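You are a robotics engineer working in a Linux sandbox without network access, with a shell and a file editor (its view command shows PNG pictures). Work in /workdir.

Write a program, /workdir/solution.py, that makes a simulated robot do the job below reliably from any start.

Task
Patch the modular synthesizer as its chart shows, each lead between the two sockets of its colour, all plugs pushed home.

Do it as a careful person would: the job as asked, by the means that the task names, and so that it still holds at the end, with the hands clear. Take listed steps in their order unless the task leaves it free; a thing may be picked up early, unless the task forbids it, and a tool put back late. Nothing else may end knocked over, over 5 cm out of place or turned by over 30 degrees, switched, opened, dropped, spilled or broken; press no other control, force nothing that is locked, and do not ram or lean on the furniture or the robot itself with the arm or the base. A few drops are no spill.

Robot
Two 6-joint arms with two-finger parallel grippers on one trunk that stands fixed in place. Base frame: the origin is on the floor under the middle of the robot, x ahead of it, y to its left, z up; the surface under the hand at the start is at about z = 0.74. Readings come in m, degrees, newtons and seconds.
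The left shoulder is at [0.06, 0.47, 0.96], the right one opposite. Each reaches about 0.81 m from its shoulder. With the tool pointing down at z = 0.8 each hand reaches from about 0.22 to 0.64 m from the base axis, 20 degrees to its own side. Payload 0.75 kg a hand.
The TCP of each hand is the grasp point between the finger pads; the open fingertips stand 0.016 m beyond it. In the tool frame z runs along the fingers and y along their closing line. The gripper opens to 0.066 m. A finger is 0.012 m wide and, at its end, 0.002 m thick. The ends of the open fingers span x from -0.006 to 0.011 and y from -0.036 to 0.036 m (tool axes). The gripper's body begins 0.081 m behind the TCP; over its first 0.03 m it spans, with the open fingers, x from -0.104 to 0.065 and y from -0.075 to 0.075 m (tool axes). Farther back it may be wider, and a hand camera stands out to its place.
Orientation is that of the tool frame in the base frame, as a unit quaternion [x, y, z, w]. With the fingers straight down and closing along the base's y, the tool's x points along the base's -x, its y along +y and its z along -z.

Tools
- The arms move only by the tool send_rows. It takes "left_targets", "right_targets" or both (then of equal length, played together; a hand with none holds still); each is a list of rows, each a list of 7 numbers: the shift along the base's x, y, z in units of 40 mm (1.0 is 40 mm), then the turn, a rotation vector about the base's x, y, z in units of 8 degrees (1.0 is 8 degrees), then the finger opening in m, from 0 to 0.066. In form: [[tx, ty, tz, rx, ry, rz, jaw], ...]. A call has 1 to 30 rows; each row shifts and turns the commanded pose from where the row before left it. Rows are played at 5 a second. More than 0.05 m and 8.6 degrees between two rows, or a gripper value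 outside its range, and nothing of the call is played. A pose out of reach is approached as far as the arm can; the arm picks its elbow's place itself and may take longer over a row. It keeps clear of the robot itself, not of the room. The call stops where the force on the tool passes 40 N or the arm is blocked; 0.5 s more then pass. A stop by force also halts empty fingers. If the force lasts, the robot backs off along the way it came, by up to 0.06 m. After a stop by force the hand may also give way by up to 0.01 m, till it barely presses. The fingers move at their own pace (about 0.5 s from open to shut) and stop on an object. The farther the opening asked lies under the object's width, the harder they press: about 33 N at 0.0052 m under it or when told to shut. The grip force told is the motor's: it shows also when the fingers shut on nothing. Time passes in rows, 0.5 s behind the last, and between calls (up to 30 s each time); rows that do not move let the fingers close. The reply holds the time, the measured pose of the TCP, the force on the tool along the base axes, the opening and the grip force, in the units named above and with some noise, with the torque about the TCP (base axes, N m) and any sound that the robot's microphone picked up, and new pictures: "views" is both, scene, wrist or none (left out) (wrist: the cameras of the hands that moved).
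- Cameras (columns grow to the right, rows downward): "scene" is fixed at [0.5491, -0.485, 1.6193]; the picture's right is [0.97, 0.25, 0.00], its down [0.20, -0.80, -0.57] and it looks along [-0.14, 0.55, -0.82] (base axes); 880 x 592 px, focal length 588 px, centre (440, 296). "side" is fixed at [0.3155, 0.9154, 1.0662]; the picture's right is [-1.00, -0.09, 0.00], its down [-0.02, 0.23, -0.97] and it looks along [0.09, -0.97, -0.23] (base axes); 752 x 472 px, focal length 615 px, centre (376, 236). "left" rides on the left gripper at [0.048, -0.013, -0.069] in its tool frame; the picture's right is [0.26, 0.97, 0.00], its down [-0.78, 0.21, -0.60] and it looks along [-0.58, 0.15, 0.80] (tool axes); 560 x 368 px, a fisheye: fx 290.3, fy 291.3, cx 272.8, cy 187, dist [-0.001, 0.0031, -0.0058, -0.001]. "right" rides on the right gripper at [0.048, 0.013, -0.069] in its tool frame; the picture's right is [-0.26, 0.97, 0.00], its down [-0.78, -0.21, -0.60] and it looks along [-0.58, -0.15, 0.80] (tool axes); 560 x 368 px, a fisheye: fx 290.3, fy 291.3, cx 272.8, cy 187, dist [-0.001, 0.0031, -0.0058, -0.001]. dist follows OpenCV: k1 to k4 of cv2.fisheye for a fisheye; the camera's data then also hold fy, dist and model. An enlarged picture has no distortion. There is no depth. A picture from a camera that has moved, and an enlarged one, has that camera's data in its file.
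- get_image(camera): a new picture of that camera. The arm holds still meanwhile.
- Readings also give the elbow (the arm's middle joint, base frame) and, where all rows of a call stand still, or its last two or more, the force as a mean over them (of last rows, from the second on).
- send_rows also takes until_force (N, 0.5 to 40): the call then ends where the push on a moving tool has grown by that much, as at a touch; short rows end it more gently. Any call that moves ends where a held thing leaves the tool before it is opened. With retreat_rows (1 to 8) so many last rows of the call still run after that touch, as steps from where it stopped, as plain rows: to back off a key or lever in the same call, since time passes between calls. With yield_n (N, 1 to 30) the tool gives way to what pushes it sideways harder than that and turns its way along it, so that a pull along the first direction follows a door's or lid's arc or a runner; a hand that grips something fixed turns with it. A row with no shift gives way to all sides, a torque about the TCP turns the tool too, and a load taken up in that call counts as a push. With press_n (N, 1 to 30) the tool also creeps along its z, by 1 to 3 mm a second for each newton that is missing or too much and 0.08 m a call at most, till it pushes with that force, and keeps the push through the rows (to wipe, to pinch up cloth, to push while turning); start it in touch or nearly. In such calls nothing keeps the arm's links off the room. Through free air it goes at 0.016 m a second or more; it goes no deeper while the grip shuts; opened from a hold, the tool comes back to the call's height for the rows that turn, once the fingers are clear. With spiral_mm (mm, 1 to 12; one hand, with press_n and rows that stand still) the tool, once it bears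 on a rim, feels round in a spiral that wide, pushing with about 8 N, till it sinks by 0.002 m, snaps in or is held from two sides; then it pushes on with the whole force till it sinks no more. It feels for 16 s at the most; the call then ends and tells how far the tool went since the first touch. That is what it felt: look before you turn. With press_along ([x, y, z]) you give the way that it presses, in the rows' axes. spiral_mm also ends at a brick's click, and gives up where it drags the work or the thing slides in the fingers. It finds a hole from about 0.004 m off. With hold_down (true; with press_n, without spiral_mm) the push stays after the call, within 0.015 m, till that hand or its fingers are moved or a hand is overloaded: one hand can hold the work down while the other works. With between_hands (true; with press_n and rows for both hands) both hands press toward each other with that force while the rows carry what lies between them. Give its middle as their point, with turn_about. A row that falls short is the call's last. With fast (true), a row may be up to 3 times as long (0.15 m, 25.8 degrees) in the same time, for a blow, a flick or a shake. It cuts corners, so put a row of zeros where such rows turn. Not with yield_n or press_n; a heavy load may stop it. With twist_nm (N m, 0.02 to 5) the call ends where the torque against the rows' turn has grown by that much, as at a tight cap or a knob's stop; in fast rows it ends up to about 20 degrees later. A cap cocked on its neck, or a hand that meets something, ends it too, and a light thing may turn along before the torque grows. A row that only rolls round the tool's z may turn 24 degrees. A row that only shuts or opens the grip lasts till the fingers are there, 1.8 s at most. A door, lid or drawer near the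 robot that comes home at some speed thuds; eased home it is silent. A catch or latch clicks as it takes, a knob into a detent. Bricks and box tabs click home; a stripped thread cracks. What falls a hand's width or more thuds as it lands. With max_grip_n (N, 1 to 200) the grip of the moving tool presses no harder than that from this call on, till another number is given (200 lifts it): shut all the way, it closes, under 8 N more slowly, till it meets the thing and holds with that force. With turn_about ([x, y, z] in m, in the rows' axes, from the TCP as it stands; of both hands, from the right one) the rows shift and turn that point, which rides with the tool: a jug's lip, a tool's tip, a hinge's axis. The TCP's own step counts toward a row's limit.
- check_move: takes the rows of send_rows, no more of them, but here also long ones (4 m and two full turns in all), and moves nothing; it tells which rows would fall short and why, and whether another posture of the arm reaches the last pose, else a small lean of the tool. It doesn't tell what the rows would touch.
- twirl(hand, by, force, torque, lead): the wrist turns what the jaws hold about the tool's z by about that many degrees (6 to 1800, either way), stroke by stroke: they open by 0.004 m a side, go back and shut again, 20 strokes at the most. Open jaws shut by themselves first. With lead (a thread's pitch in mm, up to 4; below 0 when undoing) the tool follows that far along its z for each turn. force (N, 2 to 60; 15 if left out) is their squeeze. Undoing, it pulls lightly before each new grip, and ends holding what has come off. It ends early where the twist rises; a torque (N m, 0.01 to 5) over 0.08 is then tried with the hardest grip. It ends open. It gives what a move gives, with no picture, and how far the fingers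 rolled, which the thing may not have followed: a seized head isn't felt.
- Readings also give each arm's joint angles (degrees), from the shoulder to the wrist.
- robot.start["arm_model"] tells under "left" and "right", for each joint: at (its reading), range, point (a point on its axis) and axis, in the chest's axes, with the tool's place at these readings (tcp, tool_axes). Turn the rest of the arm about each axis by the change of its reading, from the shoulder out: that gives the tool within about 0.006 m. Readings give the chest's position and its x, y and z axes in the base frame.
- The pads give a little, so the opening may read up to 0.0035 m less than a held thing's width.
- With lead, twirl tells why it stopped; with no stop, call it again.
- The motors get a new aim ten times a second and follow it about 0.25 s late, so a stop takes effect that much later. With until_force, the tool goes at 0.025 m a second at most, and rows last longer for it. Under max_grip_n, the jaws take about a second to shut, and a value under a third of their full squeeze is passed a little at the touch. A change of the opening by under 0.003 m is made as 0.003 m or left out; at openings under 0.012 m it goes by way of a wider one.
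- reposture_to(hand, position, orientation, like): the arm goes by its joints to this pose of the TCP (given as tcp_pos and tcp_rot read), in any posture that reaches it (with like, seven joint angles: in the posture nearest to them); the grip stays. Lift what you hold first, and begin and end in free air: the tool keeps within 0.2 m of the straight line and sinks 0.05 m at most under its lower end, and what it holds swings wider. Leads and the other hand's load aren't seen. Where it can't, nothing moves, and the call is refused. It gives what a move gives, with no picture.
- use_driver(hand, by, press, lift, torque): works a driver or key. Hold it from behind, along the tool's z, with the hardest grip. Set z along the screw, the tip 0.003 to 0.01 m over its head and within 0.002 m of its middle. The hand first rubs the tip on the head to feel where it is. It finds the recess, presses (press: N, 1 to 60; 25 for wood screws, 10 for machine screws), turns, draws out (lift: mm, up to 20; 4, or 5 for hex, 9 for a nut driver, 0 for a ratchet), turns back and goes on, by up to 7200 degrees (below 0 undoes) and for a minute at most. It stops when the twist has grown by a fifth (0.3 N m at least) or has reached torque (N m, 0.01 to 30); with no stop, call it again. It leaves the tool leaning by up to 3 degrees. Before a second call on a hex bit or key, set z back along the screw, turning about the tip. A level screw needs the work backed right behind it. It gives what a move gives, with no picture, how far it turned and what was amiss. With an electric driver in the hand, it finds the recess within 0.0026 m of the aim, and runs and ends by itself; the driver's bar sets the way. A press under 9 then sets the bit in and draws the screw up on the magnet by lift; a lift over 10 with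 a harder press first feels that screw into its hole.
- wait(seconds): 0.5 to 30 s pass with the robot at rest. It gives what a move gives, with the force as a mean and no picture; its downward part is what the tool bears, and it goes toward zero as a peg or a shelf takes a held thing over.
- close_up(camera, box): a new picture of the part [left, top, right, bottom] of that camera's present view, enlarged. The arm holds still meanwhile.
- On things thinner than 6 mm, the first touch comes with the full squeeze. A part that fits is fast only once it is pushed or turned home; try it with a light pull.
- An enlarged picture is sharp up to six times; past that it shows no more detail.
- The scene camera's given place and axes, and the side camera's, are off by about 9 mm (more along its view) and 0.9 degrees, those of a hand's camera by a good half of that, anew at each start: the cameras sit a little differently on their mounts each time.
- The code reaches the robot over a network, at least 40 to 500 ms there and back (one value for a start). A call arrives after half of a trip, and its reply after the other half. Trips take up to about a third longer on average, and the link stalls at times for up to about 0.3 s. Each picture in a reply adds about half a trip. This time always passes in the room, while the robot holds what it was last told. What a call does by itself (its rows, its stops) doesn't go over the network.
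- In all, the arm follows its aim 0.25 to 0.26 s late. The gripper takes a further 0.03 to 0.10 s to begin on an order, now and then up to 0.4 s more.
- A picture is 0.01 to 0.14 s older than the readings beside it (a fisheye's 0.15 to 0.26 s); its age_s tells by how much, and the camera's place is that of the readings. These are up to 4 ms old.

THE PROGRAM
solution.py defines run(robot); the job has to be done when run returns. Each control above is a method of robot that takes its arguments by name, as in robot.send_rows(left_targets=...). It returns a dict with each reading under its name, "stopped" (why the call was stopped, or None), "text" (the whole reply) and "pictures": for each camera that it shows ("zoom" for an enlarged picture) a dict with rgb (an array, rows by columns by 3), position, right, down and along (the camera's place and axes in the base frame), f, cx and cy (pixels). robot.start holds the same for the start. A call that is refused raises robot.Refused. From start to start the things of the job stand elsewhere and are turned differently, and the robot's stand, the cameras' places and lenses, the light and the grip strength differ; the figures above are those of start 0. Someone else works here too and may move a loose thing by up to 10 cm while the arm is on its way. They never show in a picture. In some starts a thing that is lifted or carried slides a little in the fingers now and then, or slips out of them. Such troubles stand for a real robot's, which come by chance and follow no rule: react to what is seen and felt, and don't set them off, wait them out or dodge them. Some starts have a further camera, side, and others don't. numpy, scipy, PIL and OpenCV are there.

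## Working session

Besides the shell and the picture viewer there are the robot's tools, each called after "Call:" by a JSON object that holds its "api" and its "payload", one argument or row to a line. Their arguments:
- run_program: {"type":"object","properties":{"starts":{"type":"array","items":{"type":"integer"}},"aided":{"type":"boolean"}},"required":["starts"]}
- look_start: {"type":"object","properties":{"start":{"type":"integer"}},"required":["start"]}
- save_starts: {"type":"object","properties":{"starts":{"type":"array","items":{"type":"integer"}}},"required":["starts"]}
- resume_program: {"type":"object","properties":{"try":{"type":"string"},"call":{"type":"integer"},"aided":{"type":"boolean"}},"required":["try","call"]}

Start 0 reads:
clock: 0.0
left_tcp_pos: [0.3683, 0.2786, 1.0974]
left_tcp_rot: [0.001, 1.0, 0.004, -0.006]
left_contact_force: [0.2, 0.8, -0.1]
left_ft_torque: [0.0, -0.02, 0.0]
left_width: 0.0659
left_gripper_force: 0.0
left_joint angles: [31.9, 1.8, 0.0, 80.7, -0.1, 98.4, 31.8]
left_elbow: [0.118, 0.4339, 1.2582]
right_tcp_pos: [0.2875, -0.0262, 1.0593]
right_tcp_rot: [-0.003, 1.0, -0.007, -0.004]
right_contact_force: [-0.3, -0.4, -0.4]
right_ft_torque: [0.01, -0.07, 0.01]
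right_width: 0.0659
right_gripper_force: 0.0
right_joint angles: [62.8, 32.7, 0.0, 42.0, 0.0, 106.2, 62.6]
right_elbow: [0.1571, -0.281, 1.1801]
chest position: [0.0, 0.0001, 0.9598]
chest axes: [[1.0, 0.0004, 0.0], [-0.0004, 1.0, 0.0], [0.0, 0.0, 1.0]]
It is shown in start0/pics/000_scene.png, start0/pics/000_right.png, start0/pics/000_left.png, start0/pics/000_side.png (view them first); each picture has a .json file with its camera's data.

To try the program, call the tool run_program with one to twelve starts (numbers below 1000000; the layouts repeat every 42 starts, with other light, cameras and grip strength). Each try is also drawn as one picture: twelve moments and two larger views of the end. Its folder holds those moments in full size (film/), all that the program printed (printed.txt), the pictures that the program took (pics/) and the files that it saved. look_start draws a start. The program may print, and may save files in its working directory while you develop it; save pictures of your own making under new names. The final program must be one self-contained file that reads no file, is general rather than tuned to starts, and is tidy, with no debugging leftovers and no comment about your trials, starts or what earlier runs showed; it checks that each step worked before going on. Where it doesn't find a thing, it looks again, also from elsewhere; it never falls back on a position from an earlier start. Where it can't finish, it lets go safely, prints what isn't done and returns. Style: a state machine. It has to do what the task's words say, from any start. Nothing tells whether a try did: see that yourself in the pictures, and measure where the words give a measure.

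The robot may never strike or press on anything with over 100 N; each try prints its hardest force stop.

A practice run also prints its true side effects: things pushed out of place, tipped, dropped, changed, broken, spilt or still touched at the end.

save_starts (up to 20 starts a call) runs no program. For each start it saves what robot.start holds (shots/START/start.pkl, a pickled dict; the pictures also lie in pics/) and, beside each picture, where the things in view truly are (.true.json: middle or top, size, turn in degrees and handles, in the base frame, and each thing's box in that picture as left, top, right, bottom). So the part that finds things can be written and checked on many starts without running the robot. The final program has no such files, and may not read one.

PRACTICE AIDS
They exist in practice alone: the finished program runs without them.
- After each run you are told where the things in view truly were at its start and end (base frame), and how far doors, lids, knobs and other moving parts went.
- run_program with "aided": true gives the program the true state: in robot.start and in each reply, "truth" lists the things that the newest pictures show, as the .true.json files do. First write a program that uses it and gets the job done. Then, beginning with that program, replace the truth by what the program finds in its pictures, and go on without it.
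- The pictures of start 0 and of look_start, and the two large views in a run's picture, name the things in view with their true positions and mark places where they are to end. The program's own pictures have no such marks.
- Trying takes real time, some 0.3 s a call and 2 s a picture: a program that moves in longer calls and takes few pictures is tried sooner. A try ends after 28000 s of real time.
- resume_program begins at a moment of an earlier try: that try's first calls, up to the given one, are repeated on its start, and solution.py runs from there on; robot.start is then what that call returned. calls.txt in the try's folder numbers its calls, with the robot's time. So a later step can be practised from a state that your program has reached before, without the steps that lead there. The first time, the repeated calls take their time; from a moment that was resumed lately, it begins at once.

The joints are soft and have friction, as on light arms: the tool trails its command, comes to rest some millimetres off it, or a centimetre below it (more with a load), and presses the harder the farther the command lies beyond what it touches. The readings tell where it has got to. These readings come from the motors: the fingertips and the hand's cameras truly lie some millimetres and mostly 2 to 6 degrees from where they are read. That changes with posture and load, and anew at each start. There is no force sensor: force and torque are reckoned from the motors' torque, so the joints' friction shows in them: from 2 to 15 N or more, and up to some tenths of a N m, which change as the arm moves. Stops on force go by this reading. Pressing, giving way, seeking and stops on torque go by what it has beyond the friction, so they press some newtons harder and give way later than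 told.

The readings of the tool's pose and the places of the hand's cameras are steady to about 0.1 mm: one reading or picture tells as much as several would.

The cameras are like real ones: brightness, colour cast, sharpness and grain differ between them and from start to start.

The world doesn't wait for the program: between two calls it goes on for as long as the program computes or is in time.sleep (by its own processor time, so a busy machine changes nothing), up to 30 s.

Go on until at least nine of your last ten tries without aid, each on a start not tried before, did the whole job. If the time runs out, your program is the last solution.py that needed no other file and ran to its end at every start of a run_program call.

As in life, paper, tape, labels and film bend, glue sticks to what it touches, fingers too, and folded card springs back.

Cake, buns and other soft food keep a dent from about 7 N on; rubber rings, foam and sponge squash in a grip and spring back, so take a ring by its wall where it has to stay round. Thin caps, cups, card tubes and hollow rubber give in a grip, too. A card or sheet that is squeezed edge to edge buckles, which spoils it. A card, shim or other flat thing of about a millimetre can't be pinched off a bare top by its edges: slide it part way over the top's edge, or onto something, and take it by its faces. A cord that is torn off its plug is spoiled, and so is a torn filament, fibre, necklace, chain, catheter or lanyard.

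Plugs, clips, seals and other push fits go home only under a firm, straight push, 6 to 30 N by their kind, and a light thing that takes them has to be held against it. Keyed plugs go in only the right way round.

```bash
cd /workdir; ls -laR . | head -50; cat start0/pics/*.json; nproc; python3 -V; python3 -c "import cv2, scipy, numpy; print(cv2.__version__, scipy.__version__, numpy.__version__)"
```

```text
.:
total 16
drwxr-xr-x  4 agent agent 4096 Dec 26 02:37 .
drwxr-xr-x 22 root  root  4096 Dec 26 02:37 ..
drwxr-xr-x  2 agent agent 4096 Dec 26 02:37 pics
drwxr-xr-x  3 agent agent 4096 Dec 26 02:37 start0

./pics:
total 8
drwxr-xr-x 2 agent agent 4096 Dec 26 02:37 .
drwxr-xr-x 4 agent agent 4096 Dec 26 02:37 ..

./start0:
total 12
drwxr-xr-x 3 agent agent 4096 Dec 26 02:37 .
drwxr-xr-x 4 agent agent 4096 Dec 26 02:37 ..
drwxr-xr-x 2 agent agent 4096 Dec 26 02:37 pics

./start0/pics:
total 1880
drwxr-xr-x 2 agent agent   4096 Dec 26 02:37 .
drwxr-xr-x 3 agent agent   4096 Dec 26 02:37 ..
-rw-r--r-- 1 agent agent    272 Jan  1  1970 000_left.json
-rw-r--r-- 1 agent agent 298994 Jan  1  1970 000_left.png
-rw-r--r-- 1 agent agent    277 Jan  1  1970 000_right.json
-rw-r--r-- 1 agent agent 298637 Jan  1  1970 000_right.png
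-rw-r--r-- 1 agent agent    195 Jan  1  1970 000_scene.json
-rw-r--r-- 1 agent agent 822432 Jan  1  1970 000_scene.png
-rw-r--r-- 1 agent agent    197 Jan  1  1970 000_side.json
-rw-r--r-- 1 agent agent 477214 Jan  1  1970 000_side.png
{"position": [0.321, 0.2651, 1.1678], "right": [-0.2545, 0.967, 0.0127], "down": [0.7832, 0.1984, 0.5893], "along": [0.5674, 0.1599, -0.8078], "f": 290.3, "cx": 272.8, "cy": 187.0, "fy": 291.3, "dist": [-0.001, 0.0031, -0.0058, -0.001], "model": "fisheye", "age_s": 0.227}{"position": [0.2398, -0.0129, 1.1284], "right": [0.2517, 0.9676, -0.0159], "down": [0.7811, -0.1934, 0.5937], "along": [0.5715, -0.1618, -0.8045], "f": 290.3, "cx": 272.8, "cy": 187.0, "fy": 291.3, "dist": [-0.001, 0.0031, -0.0058, -0.001], "model": "fisheye", "age_s": 0.221}{"position": [0.5491, -0.485, 1.6193], "right": [0.969, 0.2472, 0.0], "down": [0.2036, -0.7982, -0.567], "along": [-0.1401, 0.5494, -0.8237], "f": 587.6, "cx": 440.0, "cy": 296.0, "age_s": 0.078}{"position": [0.3155, 0.9154, 1.0662], "right": [-0.996, -0.0891, 0.0], "down": [-0.0204, 0.2285, -0.9733], "along": [0.0867, -0.9695, -0.2294], "f": 614.8, "cx": 376.0, "cy": 236.0, "age_s": 0.06}2
Python 3.13.15
4.12.0 1.16.1 2.3.5
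```

View /workdir/start0/pics/000_scene.png

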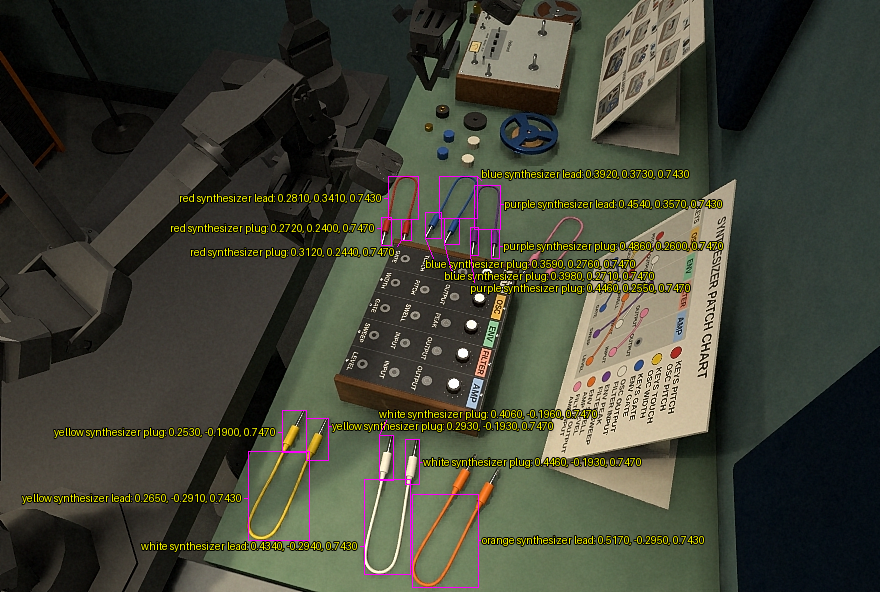

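View /workdir/start0/pics/000_right.png

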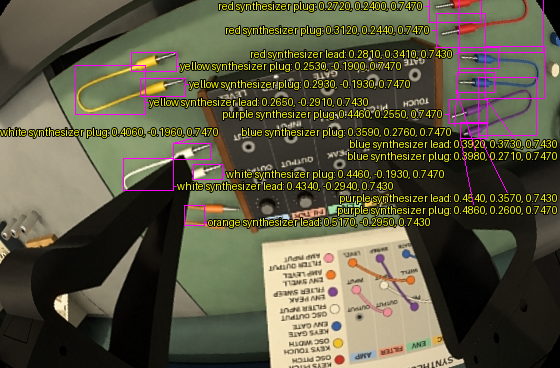

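View /workdir/start0/pics/000_left.png

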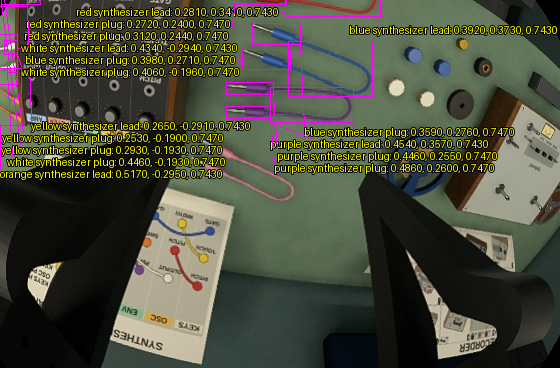

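View /workdir/start0/pics/000_side.png

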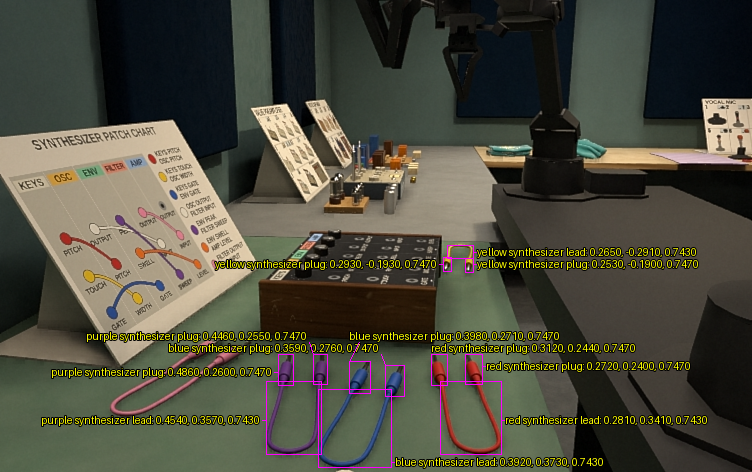

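Call:
{"api": "save_starts", "payload": {
  "starts": [0,1,2,3,4,5,6,7,8,9,10,11,12,13,14,15,16,17,18,19]
}}

```text
shots/0: start.pkl, pics/000_scene.true.json, pics/000_right.true.json, pics/000_left.true.json, pics/000_side.true.json
shots/1: start.pkl, pics/000_scene.true.json, pics/000_right.true.json, pics/000_left.true.json, pics/000_side.true.json
shots/2: start.pkl, pics/000_scene.true.json, pics/000_right.true.json, pics/000_left.true.json, pics/000_side.true.json
shots/3: start.pkl, pics/000_scene.true.json, pics/000_right.true.json, pics/000_left.true.json, pics/000_side.true.json
shots/4: start.pkl, pics/000_scene.true.json, pics/000_right.true.json, pics/000_left.true.json, pics/000_side.true.json
shots/5: start.pkl, pics/000_scene.true.json, pics/000_right.true.json, pics/000_left.true.json, pics/000_side.true.json
shots/6: start.pkl, pics/000_scene.true.json, pics/000_right.true.json, pics/000_left.true.json, pics/000_side.true.json
shots/7: start.pkl, pics/000_scene.true.json, pics/000_right.true.json, pics/000_left.true.json, pics/000_side.true.json
shots/8: start.pkl, pics/000_scene.true.json, pics/000_right.true.json, pics/000_left.true.json, pics/000_side.true.json
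shots/9: start.pkl, pics/000_scene.true.json, pics/000_right.true.json, pics/000_left.true.json, pics/000_side.true.json
shots/10: start.pkl, pics/000_scene.true.json, pics/000_right.true.json, pics/000_left.true.json, pics/000_side.true.json
shots/11: start.pkl, pics/000_scene.true.json, pics/000_right.true.json, pics/000_left.true.json, pics/000_side.true.json
shots/12: start.pkl, pics/000_scene.true.json, pics/000_right.true.json, pics/000_left.true.json, pics/000_side.true.json
shots/13: start.pkl, pics/000_scene.true.json, pics/000_right.true.json, pics/000_left.true.json, pics/000_side.true.json
shots/14: start.pkl, pics/000_scene.true.json, pics/000_right.true.json, pics/000_left.true.json, pics/000_side.true.json
shots/15: start.pkl, pics/000_scene.true.json, pics/000_right.true.json, pics/000_left.true.json, pics/000_side.true.json
shots/16: start.pkl, pics/000_scene.true.json, pics/000_right.true.json, pics/000_left.true.json, pics/000_side.true.json
shots/17: start.pkl, pics/000_scene.true.json, pics/000_right.true.json, pics/000_left.true.json, pics/000_side.true.json
shots/18: start.pkl, pics/000_scene.true.json, pics/000_right.true.json, pics/000_left.true.json, pics/000_side.true.json
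shots/19: start.pkl, pics/000_scene.true.json, pics/000_right.true.json, pics/000_left.true.json, pics/000_side.true.json
```

```bash
cd /workdir; ls -R shots/0 shots/1; cat shots/0/pics/000_scene.true.json; echo; cat shots/0/pics/000_side.true.json; python3 -c "
import pickle
d=pickle.load(open('shots/0/start.pkl','rb'))
for k,v in d.items():
    if k=='pictures':
        for c,p in v.items(): print(c,{a:(b.shape if a=='rgb' else b) for a,b in p.items()})
    else: print(k,':',v)
"
```

```text
shots/0:
pics
start.pkl

shots/0/pics:
000_left.json
000_left.png
000_left.true.json
000_right.json
000_right.png
000_right.true.json
000_scene.json
000_scene.png
000_scene.true.json
000_side.json
000_side.png
000_side.true.json

shots/1:
pics
start.pkl

shots/1/pics:
000_left.json
000_left.png
000_left.true.json
000_right.json
000_right.png
000_right.true.json
000_scene.json
000_scene.png
000_scene.true.json
000_side.json
000_side.png
000_side.true.json
{"time_s": 0.0, "things": [{"name": "red synthesizer lead", "centre": [0.281, 0.341, 0.743], "corners": [[0.259, 0.391, 0.742], [0.268, 0.272, 0.747], [0.308, 0.277, 0.747], [0.291, 0.395, 0.742]], "top_z": 0.747, "box": [388, 176, 418, 219]}, {"name": "red synthesizer plug", "centre": [0.272, 0.24, 0.747], "size": [0.014, 0.014, 0.07], "yaw": 42.0, "tilt": 90, "foot_top_z": [0.74, 0.754], "box": [381, 217, 391, 245]}, {"name": "red synthesizer plug", "centre": [0.312, 0.244, 0.747], "size": [0.014, 0.014, 0.07], "yaw": 159.0, "tilt": 90, "foot_top_z": [0.74, 0.754], "box": [401, 219, 411, 240]}, {"name": "yellow synthesizer lead", "centre": [0.265, -0.291, 0.743], "corners": [[0.244, -0.342, 0.742], [0.276, -0.344, 0.742], [0.29, -0.226, 0.747], [0.251, -0.223, 0.747]], "top_z": 0.747, "box": [248, 451, 309, 540]}, {"name": "yellow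 synthesizer plug", "centre": [0.253, -0.19, 0.747], "size": [0.014, 0.014, 0.07], "yaw": 121.0, "tilt": 90, "foot_top_z": [0.74, 0.754], "box": [282, 410, 306, 452]}, {"name": "yellow synthesizer plug", "centre": [0.293, -0.193, 0.747], "size": [0.014, 0.014, 0.07], "yaw": 51.0, "tilt": 90, "foot_top_z": [0.74, 0.754], "box": [306, 418, 328, 460]}, {"name": "blue synthesizer lead", "centre": [0.392, 0.373, 0.743], "corners": [[0.363, 0.309, 0.747], [0.403, 0.304, 0.747], [0.416, 0.422, 0.742], [0.384, 0.426, 0.742]], "top_z": 0.747, "box": [439, 176, 477, 218]}, {"name": "blue synthesizer plug", "centre": [0.359, 0.276, 0.747], "size": [0.014, 0.014, 0.07], "yaw": 27.0, "tilt": 90, "foot_top_z": [0.74, 0.754], "box": [425, 212, 441, 238]}, {"name": "blue synthesizer plug", "centre": [0.398, 0.271, 0.747], "size": [0.014, 0.014, 0.07], "yaw": 144.0, "tilt": 90, "foot_top_z": [0.74, 0.754], "box": [444, 218, 459, 244]}, {"name": "white synthesizer lead", "centre": [0.434, -0.294, 0.743], "corners": [[0.409, -0.229, 0.747], [0.422, -0.347, 0.742], [0.454, -0.344, 0.742], [0.449, -0.226, 0.747]], "top_z": 0.747, "box": [364, 479, 410, 574]}, {"name": "white synthesizer plug", "centre": [0.406, -0.196, 0.747], "size": [0.014, 0.014, 0.07], "yaw": 131.0, "tilt": 90, "foot_top_z": [0.74, 0.754], "box": [379, 435, 393, 480]}, {"name": "white synthesizer plug", "centre": [0.446, -0.193, 0.747], "size": [0.014, 0.014, 0.07], "yaw": 60.0, "tilt": 90, "foot_top_z": [0.74, 0.754], "box": [405, 439, 419, 484]}, {"name": "purple synthesizer lead", "centre": [0.454, 0.357, 0.743], "corners": [[0.432, 0.407, 0.742], [0.442, 0.288, 0.747], [0.482, 0.293, 0.747], [0.463, 0.411, 0.742]], "top_z": 0.747, "box": [474, 185, 500, 229]}, {"name": "purple synthesizer plug", "centre": [0.446, 0.255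, 0.747], "size": [0.014, 0.014, 0.07], "yaw": 42.0, "tilt": 90, "foot_top_z": [0.74, 0.754], "box": [470, 227, 478, 255]}, {"name": "purple synthesizer plug", "centre": [0.486, 0.26, 0.747], "size": [0.014, 0.014, 0.07], "yaw": 159.0, "tilt": 90, "foot_top_z": [0.74, 0.754], "box": [491, 229, 499, 258]}, {"name": "orange synthesizer lead", "centre": [0.517, -0.295, 0.743], "corners": [[0.487, -0.34, 0.742], [0.518, -0.349, 0.742], [0.556, -0.237, 0.747], [0.517, -0.225, 0.747]], "top_z": 0.747, "box": [412, 494, 478, 587]}]}
{"time_s": 0.0, "things": [{"name": "red synthesizer lead", "centre": [0.281, 0.341, 0.743], "corners": [[0.259, 0.391, 0.742], [0.268, 0.272, 0.747], [0.308, 0.277, 0.747], [0.291, 0.395, 0.742]], "top_z": 0.747, "box": [440, 381, 501, 454]}, {"name": "red synthesizer plug", "centre": [0.272, 0.24, 0.747], "size": [0.014, 0.014, 0.07], "yaw": 42.0, "tilt": 90, "foot_top_z": [0.74, 0.754], "box": [465, 354, 482, 384]}, {"name": "red synthesizer plug", "centre": [0.312, 0.244, 0.747], "size": [0.014, 0.014, 0.07], "yaw": 159.0, "tilt": 90, "foot_top_z": [0.74, 0.754], "box": [431, 354, 447, 385]}, {"name": "yellow synthesizer lead", "centre": [0.265, -0.291, 0.743], "corners": [[0.244, -0.342, 0.742], [0.276, -0.344, 0.742], [0.29, -0.226, 0.747], [0.251, -0.223, 0.747]], "top_z": 0.747, "box": [447, 245, 473, 258]}, {"name": "yellow synthesizer plug", "centre": [0.253, -0.19, 0.747], "size": [0.014, 0.014, 0.07], "yaw": 121.0, "tilt": 90, "foot_top_z": [0.74, 0.754], "box": [465, 258, 473, 272]}, {"name": "yellow synthesizer plug", "centre": [0.293, -0.193, 0.747], "size": [0.014, 0.014, 0.07], "yaw": 51.0, "tilt": 90, "foot_top_z": [0.74, 0.754], "box": [443, 257, 451, 271]}, {"name": "blue synthesizer lead", "centre": [0.392, 0.373, 0.743], "corners":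 [[0.363, 0.309, 0.747], [0.403, 0.304, 0.747], [0.416, 0.422, 0.742], [0.384, 0.426, 0.742]], "top_z": 0.747, "box": [318, 389, 391, 467]}, {"name": "blue synthesizer plug", "centre": [0.359, 0.276, 0.747], "size": [0.014, 0.014, 0.07], "yaw": 27.0, "tilt": 90, "foot_top_z": [0.74, 0.754], "box": [385, 365, 404, 396]}, {"name": "blue synthesizer plug", "centre": [0.398, 0.271, 0.747], "size": [0.014, 0.014, 0.07], "yaw": 144.0, "tilt": 90, "foot_top_z": [0.74, 0.754], "box": [349, 361, 370, 393]}, {"name": "white synthesizer lead", "centre": [0.434, -0.294, 0.743], "corners": [[0.409, -0.229, 0.747], [0.422, -0.347, 0.742], [0.454, -0.344, 0.742], [0.449, -0.226, 0.747]], "top_z": 0.747}, {"name": "white synthesizer plug", "centre": [0.406, -0.196, 0.747], "size": [0.014, 0.014, 0.07], "yaw": 131.0, "tilt": 90, "foot_top_z": [0.74, 0.754]}, {"name": "white synthesizer plug", "centre": [0.446, -0.193, 0.747], "size": [0.014, 0.014, 0.07], "yaw": 60.0, "tilt": 90, "foot_top_z": [0.74, 0.754]}, {"name": "purple synthesizer lead", "centre": [0.454, 0.357, 0.743], "corners": [[0.432, 0.407, 0.742], [0.442, 0.288, 0.747], [0.482, 0.293, 0.747], [0.463, 0.411, 0.742]], "top_z": 0.747, "box": [266, 381, 321, 454]}, {"name": "purple synthesizer plug", "centre": [0.446, 0.255, 0.747], "size": [0.014, 0.014, 0.07], "yaw": 42.0, "tilt": 90, "foot_top_z": [0.74, 0.754], "box": [313, 354, 327, 384]}, {"name": "purple synthesizer plug", "centre": [0.486, 0.26, 0.747], "size": [0.014, 0.014, 0.07], "yaw": 159.0, "tilt": 90, "foot_top_z": [0.74, 0.754], "box": [278, 354, 293, 385]}, {"name": "orange synthesizer lead", "centre": [0.517, -0.295, 0.743], "corners": [[0.487, -0.34, 0.742], [0.518, -0.349, 0.742], [0.556, -0.237, 0.747], [0.517, -0.225, 0.747]], "top_z": 0.747}]}stopped : None
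text : clock: 0.0
left_tcp_pos: [0.3683, 0.2786, 1.0974]
left_tcp_rot: [0.001, 1.0, 0.004, -0.006]
left_contact_force: [0.2, 0.8, -0.1]
left_ft_torque: [0.0, -0.02, 0.0]
left_width: 0.0659
left_gripper_force: 0.0
left_joint angles: [31.9, 1.8, 0.0, 80.7, -0.1, 98.4, 31.8]
left_elbow: [0.118, 0.4339, 1.2582]
right_tcp_pos: [0.2875, -0.0262, 1.0593]
right_tcp_rot: [-0.003, 1.0, -0.007, -0.004]
right_contact_force: [-0.3, -0.4, -0.4]
right_ft_torque: [0.01, -0.07, 0.01]
right_width: 0.0659
right_gripper_force: 0.0
right_joint angles: [62.8, 32.7, 0.0, 42.0, 0.0, 106.2, 62.6]
right_elbow: [0.1571, -0.281, 1.1801]
chest position: [0.0, 0.0001, 0.9598]
chest axes: [[1.0, 0.0004, 0.0], [-0.0004, 1.0, 0.0], [0.0, 0.0, 1.0]]
clock : 0.0
left_tcp_pos : [0.3683, 0.2786, 1.0974]
left_tcp_rot : [0.001, 1.0, 0.004, -0.006]
left_contact_force : [0.2, 0.8, -0.1]
left_ft_torque : [0.0, -0.02, 0.0]
left_width : 0.0659
left_gripper_force : 0.0
left_joint angles : [31.9, 1.8, 0.0, 80.7, -0.1, 98.4, 31.8]
left_elbow : [0.118, 0.4339, 1.2582]
right_tcp_pos : [0.2875, -0.0262, 1.0593]
right_tcp_rot : [-0.003, 1.0, -0.007, -0.004]
right_contact_force : [-0.3, -0.4, -0.4]
right_ft_torque : [0.01, -0.07, 0.01]
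right_width : 0.0659
right_gripper_force : 0.0
right_joint angles : [62.8, 32.7, 0.0, 42.0, 0.0, 106.2, 62.6]
right_elbow : [0.1571, -0.281, 1.1801]
chest position : [0.0, 0.0001, 0.9598]
chest axes : [[1.0, 0.0004, 0.0], [-0.0004, 1.0, 0.0], [0.0, 0.0, 1.0]]
scene {'position': array([ 0.5491, -0.485 ,  1.6193]), 'right': array([0.969 , 0.2472, 0.    ]), 'down': array([ 0.2036, -0.7982, -0.567 ]), 'along': array([-0.1401,  0.5494, -0.8237]), 'f': 587.6, 'cx': 440.0, 'cy': 296.0, 'age_s': 0.078, 'rgb': (592, 880, 3)}
right {'position': array([ 0.2398, -0.0129,  1.1284]), 'right': array([ 0.2517,  0.9676, -0.0159]), 'down': array([ 0.7811, -0.1934,  0.5937]), 'along': array([ 0.5715, -0.1618, -0.8045]), 'f': 290.3, 'cx': 272.8, 'cy': 187.0, 'fy': 291.3, 'dist': array([-0.001 ,  0.0031, -0.0058, -0.001 ]), 'model': 'fisheye', 'age_s': 0.221, 'rgb': (368, 560, 3)}
left {'position': array([0.321 , 0.2651, 1.1678]), 'right': array([-0.2545,  0.967 ,  0.0127]), 'down': array([0.7832, 0.1984, 0.5893]), 'along': array([ 0.5674,  0.1599, -0.8078]), 'f': 290.3, 'cx': 272.8, 'cy': 187.0, 'fy': 291.3, 'dist': array([-0.001 ,  0.0031, -0.0058, -0.001 ]), 'model': 'fisheye', 'age_s': 0.227, 'rgb': (368, 560, 3)}
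side {'position': array([0.3155, 0.9154, 1.0662]), 'right': array([-0.996 , -0.0891,  0.    ]), 'down': array([-0.0204,  0.2285, -0.9733]), 'along': array([ 0.0867, -0.9695, -0.2294]), 'f': 614.8, 'cx': 376.0, 'cy': 236.0, 'age_s': 0.06, 'rgb': (472, 752, 3)}
arm_model : {'left': {'at': [31.92, 1.79, 0.0, 80.7, -0.07, 98.43, 31.79], 'range': [[-175.0, 175.0], [-104.0, 70.0], [0.0, 0.0], [2.0, 178.0], [-175.0, 175.0], [-105.0, 126.0], [-175.0, 175.0]], 'point': [[0.06, 0.47, -0.048], [0.06, 0.47, 0.0], [0.06, 0.47, 0.0], [0.1185, 0.4336, 0.298], [0.2868, 0.3287, 0.3241], [0.3709, 0.2763, 0.3372], [0.3695, 0.2773, 0.2325]], 'axis': [[0.0, 0.0, -1.0], [0.5287, 0.8488, 0.0], [0.0, 0.0, 0.0], [0.5287, 0.8488, 0.0], [-0.8415, 0.5242, -0.1307], [0.5286, 0.8489, 0.0011], [0.0131, -0.0095, 0.9999]], 'slides': [False, False, False, False, False, False, False], 'tcp': [0.3684, 0.2782, 0.1375], 'tool_axes': [[-0.9999, 0.0013, 0.0123], [0.0014, 1.0, 0.0095], [-0.0123, 0.0095, -0.9999]]}, 'right': {'at': [62.85, 32.74, 0.0, 42.05, 0.04, 106.19, 62.57], 'range': [[-175.0, 175.0], [-104.0, 70.0], [0.0, 0.0], [2.0, 178.0], [-175.0, 175.0], [-105.0, 126.0], [-175.0, 175.0]], 'point': [[0.06, -0.47, -0.0481], [0.06, -0.47, 0.0], [0.06, -0.47, 0.0], [0.1569, -0.2811, 0.2201], [0.245, -0.1094, 0.2726], [0.289, -0.0235, 0.2989], [0.2881, -0.025, 0.1941]], 'axis': [[0.0, 0.0, 1.0], [-0.8898, 0.4564, 0.0], [0.0, 0.0, 0.0], [-0.8898, 0.4564, 0.0], [0.4404, 0.8586, 0.2624], [-0.8899, 0.4562, 0.0007], [-0.0084, -0.0148, -0.9999]], 'slides': [False, False, False, False, False, False, False], 'tcp': [0.2874, -0.0265, 0.0992], 'tool_axes': [[-1.0, -0.0042, 0.0077], [-0.0044, 0.9999, -0.0148], [-0.0076, -0.0148, -0.9999]]}}
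```

```bash
cd /workdir; mkdir -p v; python3 -c "
import pickle, cv2, numpy as np
for g in range(5):
    ims=[]
    for s in range(g*4,g*4+4):
        d=pickle.load(open(f'shots/{s}/start.pkl','rb'))
        im=d['pictures']['scene']['rgb'][:,:,::-1].copy()
        cv2.putText(im,str(s)+' '+str(list(d['pictures'])),(10,30),0,0.8,(0,255,255),2)
        print(s,im.shape,d['pictures']['scene']['position'],d['pictures']['scene']['along'],d['pictures']['scene']['f'],d['chest position'],d['left_tcp_pos'],d['right_tcp_pos'])
        ims.append(cv2.resize(im,(880,592)))
    cv2.imwrite(f'v/m{g}.png',np.vstack([np.hstack(ims[:2]),np.hstack(ims[2:])]))
"
```

```text
0 (592, 880, 3) [ 0.5491 -0.485   1.6193] [-0.1401  0.5494 -0.8237] 587.6 [0.0, 0.0001, 0.9598] [0.3683, 0.2786, 1.0974] [0.2875, -0.0262, 1.0593]
1 (592, 880, 3) [-0.2926  0.3752  1.4417] [ 0.6132 -0.5048 -0.6076] 785.8 [-0.0001, -0.0001, 0.96] [0.269, 0.1047, 1.0662] [0.3321, -0.1167, 0.9836]
2 (592, 880, 3) [ 0.2901 -0.794   1.4173] [ 0.0875  0.7778 -0.6224] 668.4 [-0.0, -0.0001, 0.9598] [0.3577, 0.2161, 1.0608] [0.3392, -0.0965, 1.0378]
3 (592, 880, 3) [0.1775 0.708  1.4355] [ 0.2341 -0.7374 -0.6336] 700.6 [0.0001, -0.0, 0.96] [0.3157, 0.1594, 1.0836] [0.3371, -0.1018, 1.0047]
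4 (592, 880, 3) [0.0154 0.7634 1.8987] [ 0.3281 -0.5283 -0.7831] 813.3 [0.0, -0.0001, 0.96] [0.4312, 0.4015, 1.0744] [0.3484, -0.0502, 0.9825]
5 (592, 880, 3) [-0.0328 -0.6747  1.9585] [ 0.2973  0.473  -0.8294] 813.3 [0.0001, -0.0001, 0.96] [0.3247, 0.14, 1.035] [0.3362, -0.1066, 0.9838]
6 (592, 880, 3) [ 0.0568 -1.0617  1.6054] [ 0.217   0.7602 -0.6123] 813.3 [0.0001, 0.0, 0.9599] [0.259, 0.1289, 1.0905] [0.2678, -0.1075, 1.0688]
7 (592, 880, 3) [ 0.2209 -0.6373  1.5349] [ 0.1553  0.6768 -0.7196] 652.4 [0.0001, 0.0002, 0.96] [0.432, 0.3918, 1.0052] [0.2881, -0.0211, 1.0587]
8 (592, 880, 3) [ 0.3202 -0.867   1.3587] [ 0.1412  0.8025 -0.5797] 670.6 [-0.0, 0.0002, 0.96] [0.3208, 0.1478, 1.0635] [0.3349, -0.1106, 1.0483]
9 (592, 880, 3) [0.739  0.3687 1.6335] [-0.4405 -0.3682 -0.8187] 594.8 [-0.0001, 0.0001, 0.96] [0.3029, 0.1832, 1.0967] [0.3451, -0.072, 1.0242]
10 (592, 880, 3) [ 0.5151 -0.7071  1.5316] [-0.1885  0.6543 -0.7324] 637.9 [0.0002, 0.0, 0.96] [0.3683, 0.196, 0.9842] [0.2827, -0.0585, 1.0536]
11 (592, 880, 3) [0.6608 0.5261 1.6198] [-0.3422 -0.4541 -0.8226] 550.8 [0.0001, 0.0001, 0.9602] [0.2994, 0.189, 1.0858] [0.3511, -0.021, 0.9819]
12 (592, 880, 3) [ 0.0587 -0.7237  1.4022] [ 0.3225  0.7549 -0.571 ] 785.8 [-0.0, 0.0002, 0.9599] [0.3844, 0.326, 1.044] [0.2798, -0.069, 1.0494]
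13 (592, 880, 3) [ 0.5781 -0.6899  1.4341] [-0.2586  0.7091 -0.656 ] 641.3 [0.0001, 0.0001, 0.96] [0.3498, 0.2286, 1.082] [0.2876, -0.0259, 1.059]
14 (592, 880, 3) [0.2902 0.7258 1.5018] [ 0.0926 -0.7094 -0.6987] 680.0 [0.0001, 0.0, 0.9599] [0.2861, 0.2079, 1.1125] [0.3399, -0.091, 0.9831]
15 (592, 880, 3) [0.3777 0.7338 1.4251] [-0.0277 -0.767  -0.641 ] 690.8 [0.0001, -0.0001, 0.96] [0.3146, 0.1604, 1.0634] [0.3466, -0.0601, 0.9825]
16 (592, 880, 3) [ 0.4629 -0.7141  1.4665] [-0.031   0.7402 -0.6717] 646.5 [0.0001, -0.0001, 0.96] [0.3416, 0.24, 1.0512] [0.3389, -0.0946, 0.9833]
17 (592, 880, 3) [0.024  0.3967 1.6363] [ 0.3035 -0.3854 -0.8714] 615.2 [0.0, -0.0, 0.96] [0.3912, 0.3261, 1.066] [0.346, -0.0673, 1.0367]
18 (592, 880, 3) [ 0.2482 -0.7417  1.5376] [ 0.1416  0.6672 -0.7313] 653.9 [0.0001, 0.0, 0.9601] [0.385, 0.1606, 0.9836] [0.3331, -0.1124, 0.9838]
19 (592, 880, 3) [0.7319 0.4645 1.5877] [-0.4478 -0.3988 -0.8002] 580.5 [-0.0, 0.0003, 0.9601] [0.3743, 0.275, 1.0947] [0.3495, -0.0459, 1.0035]
```

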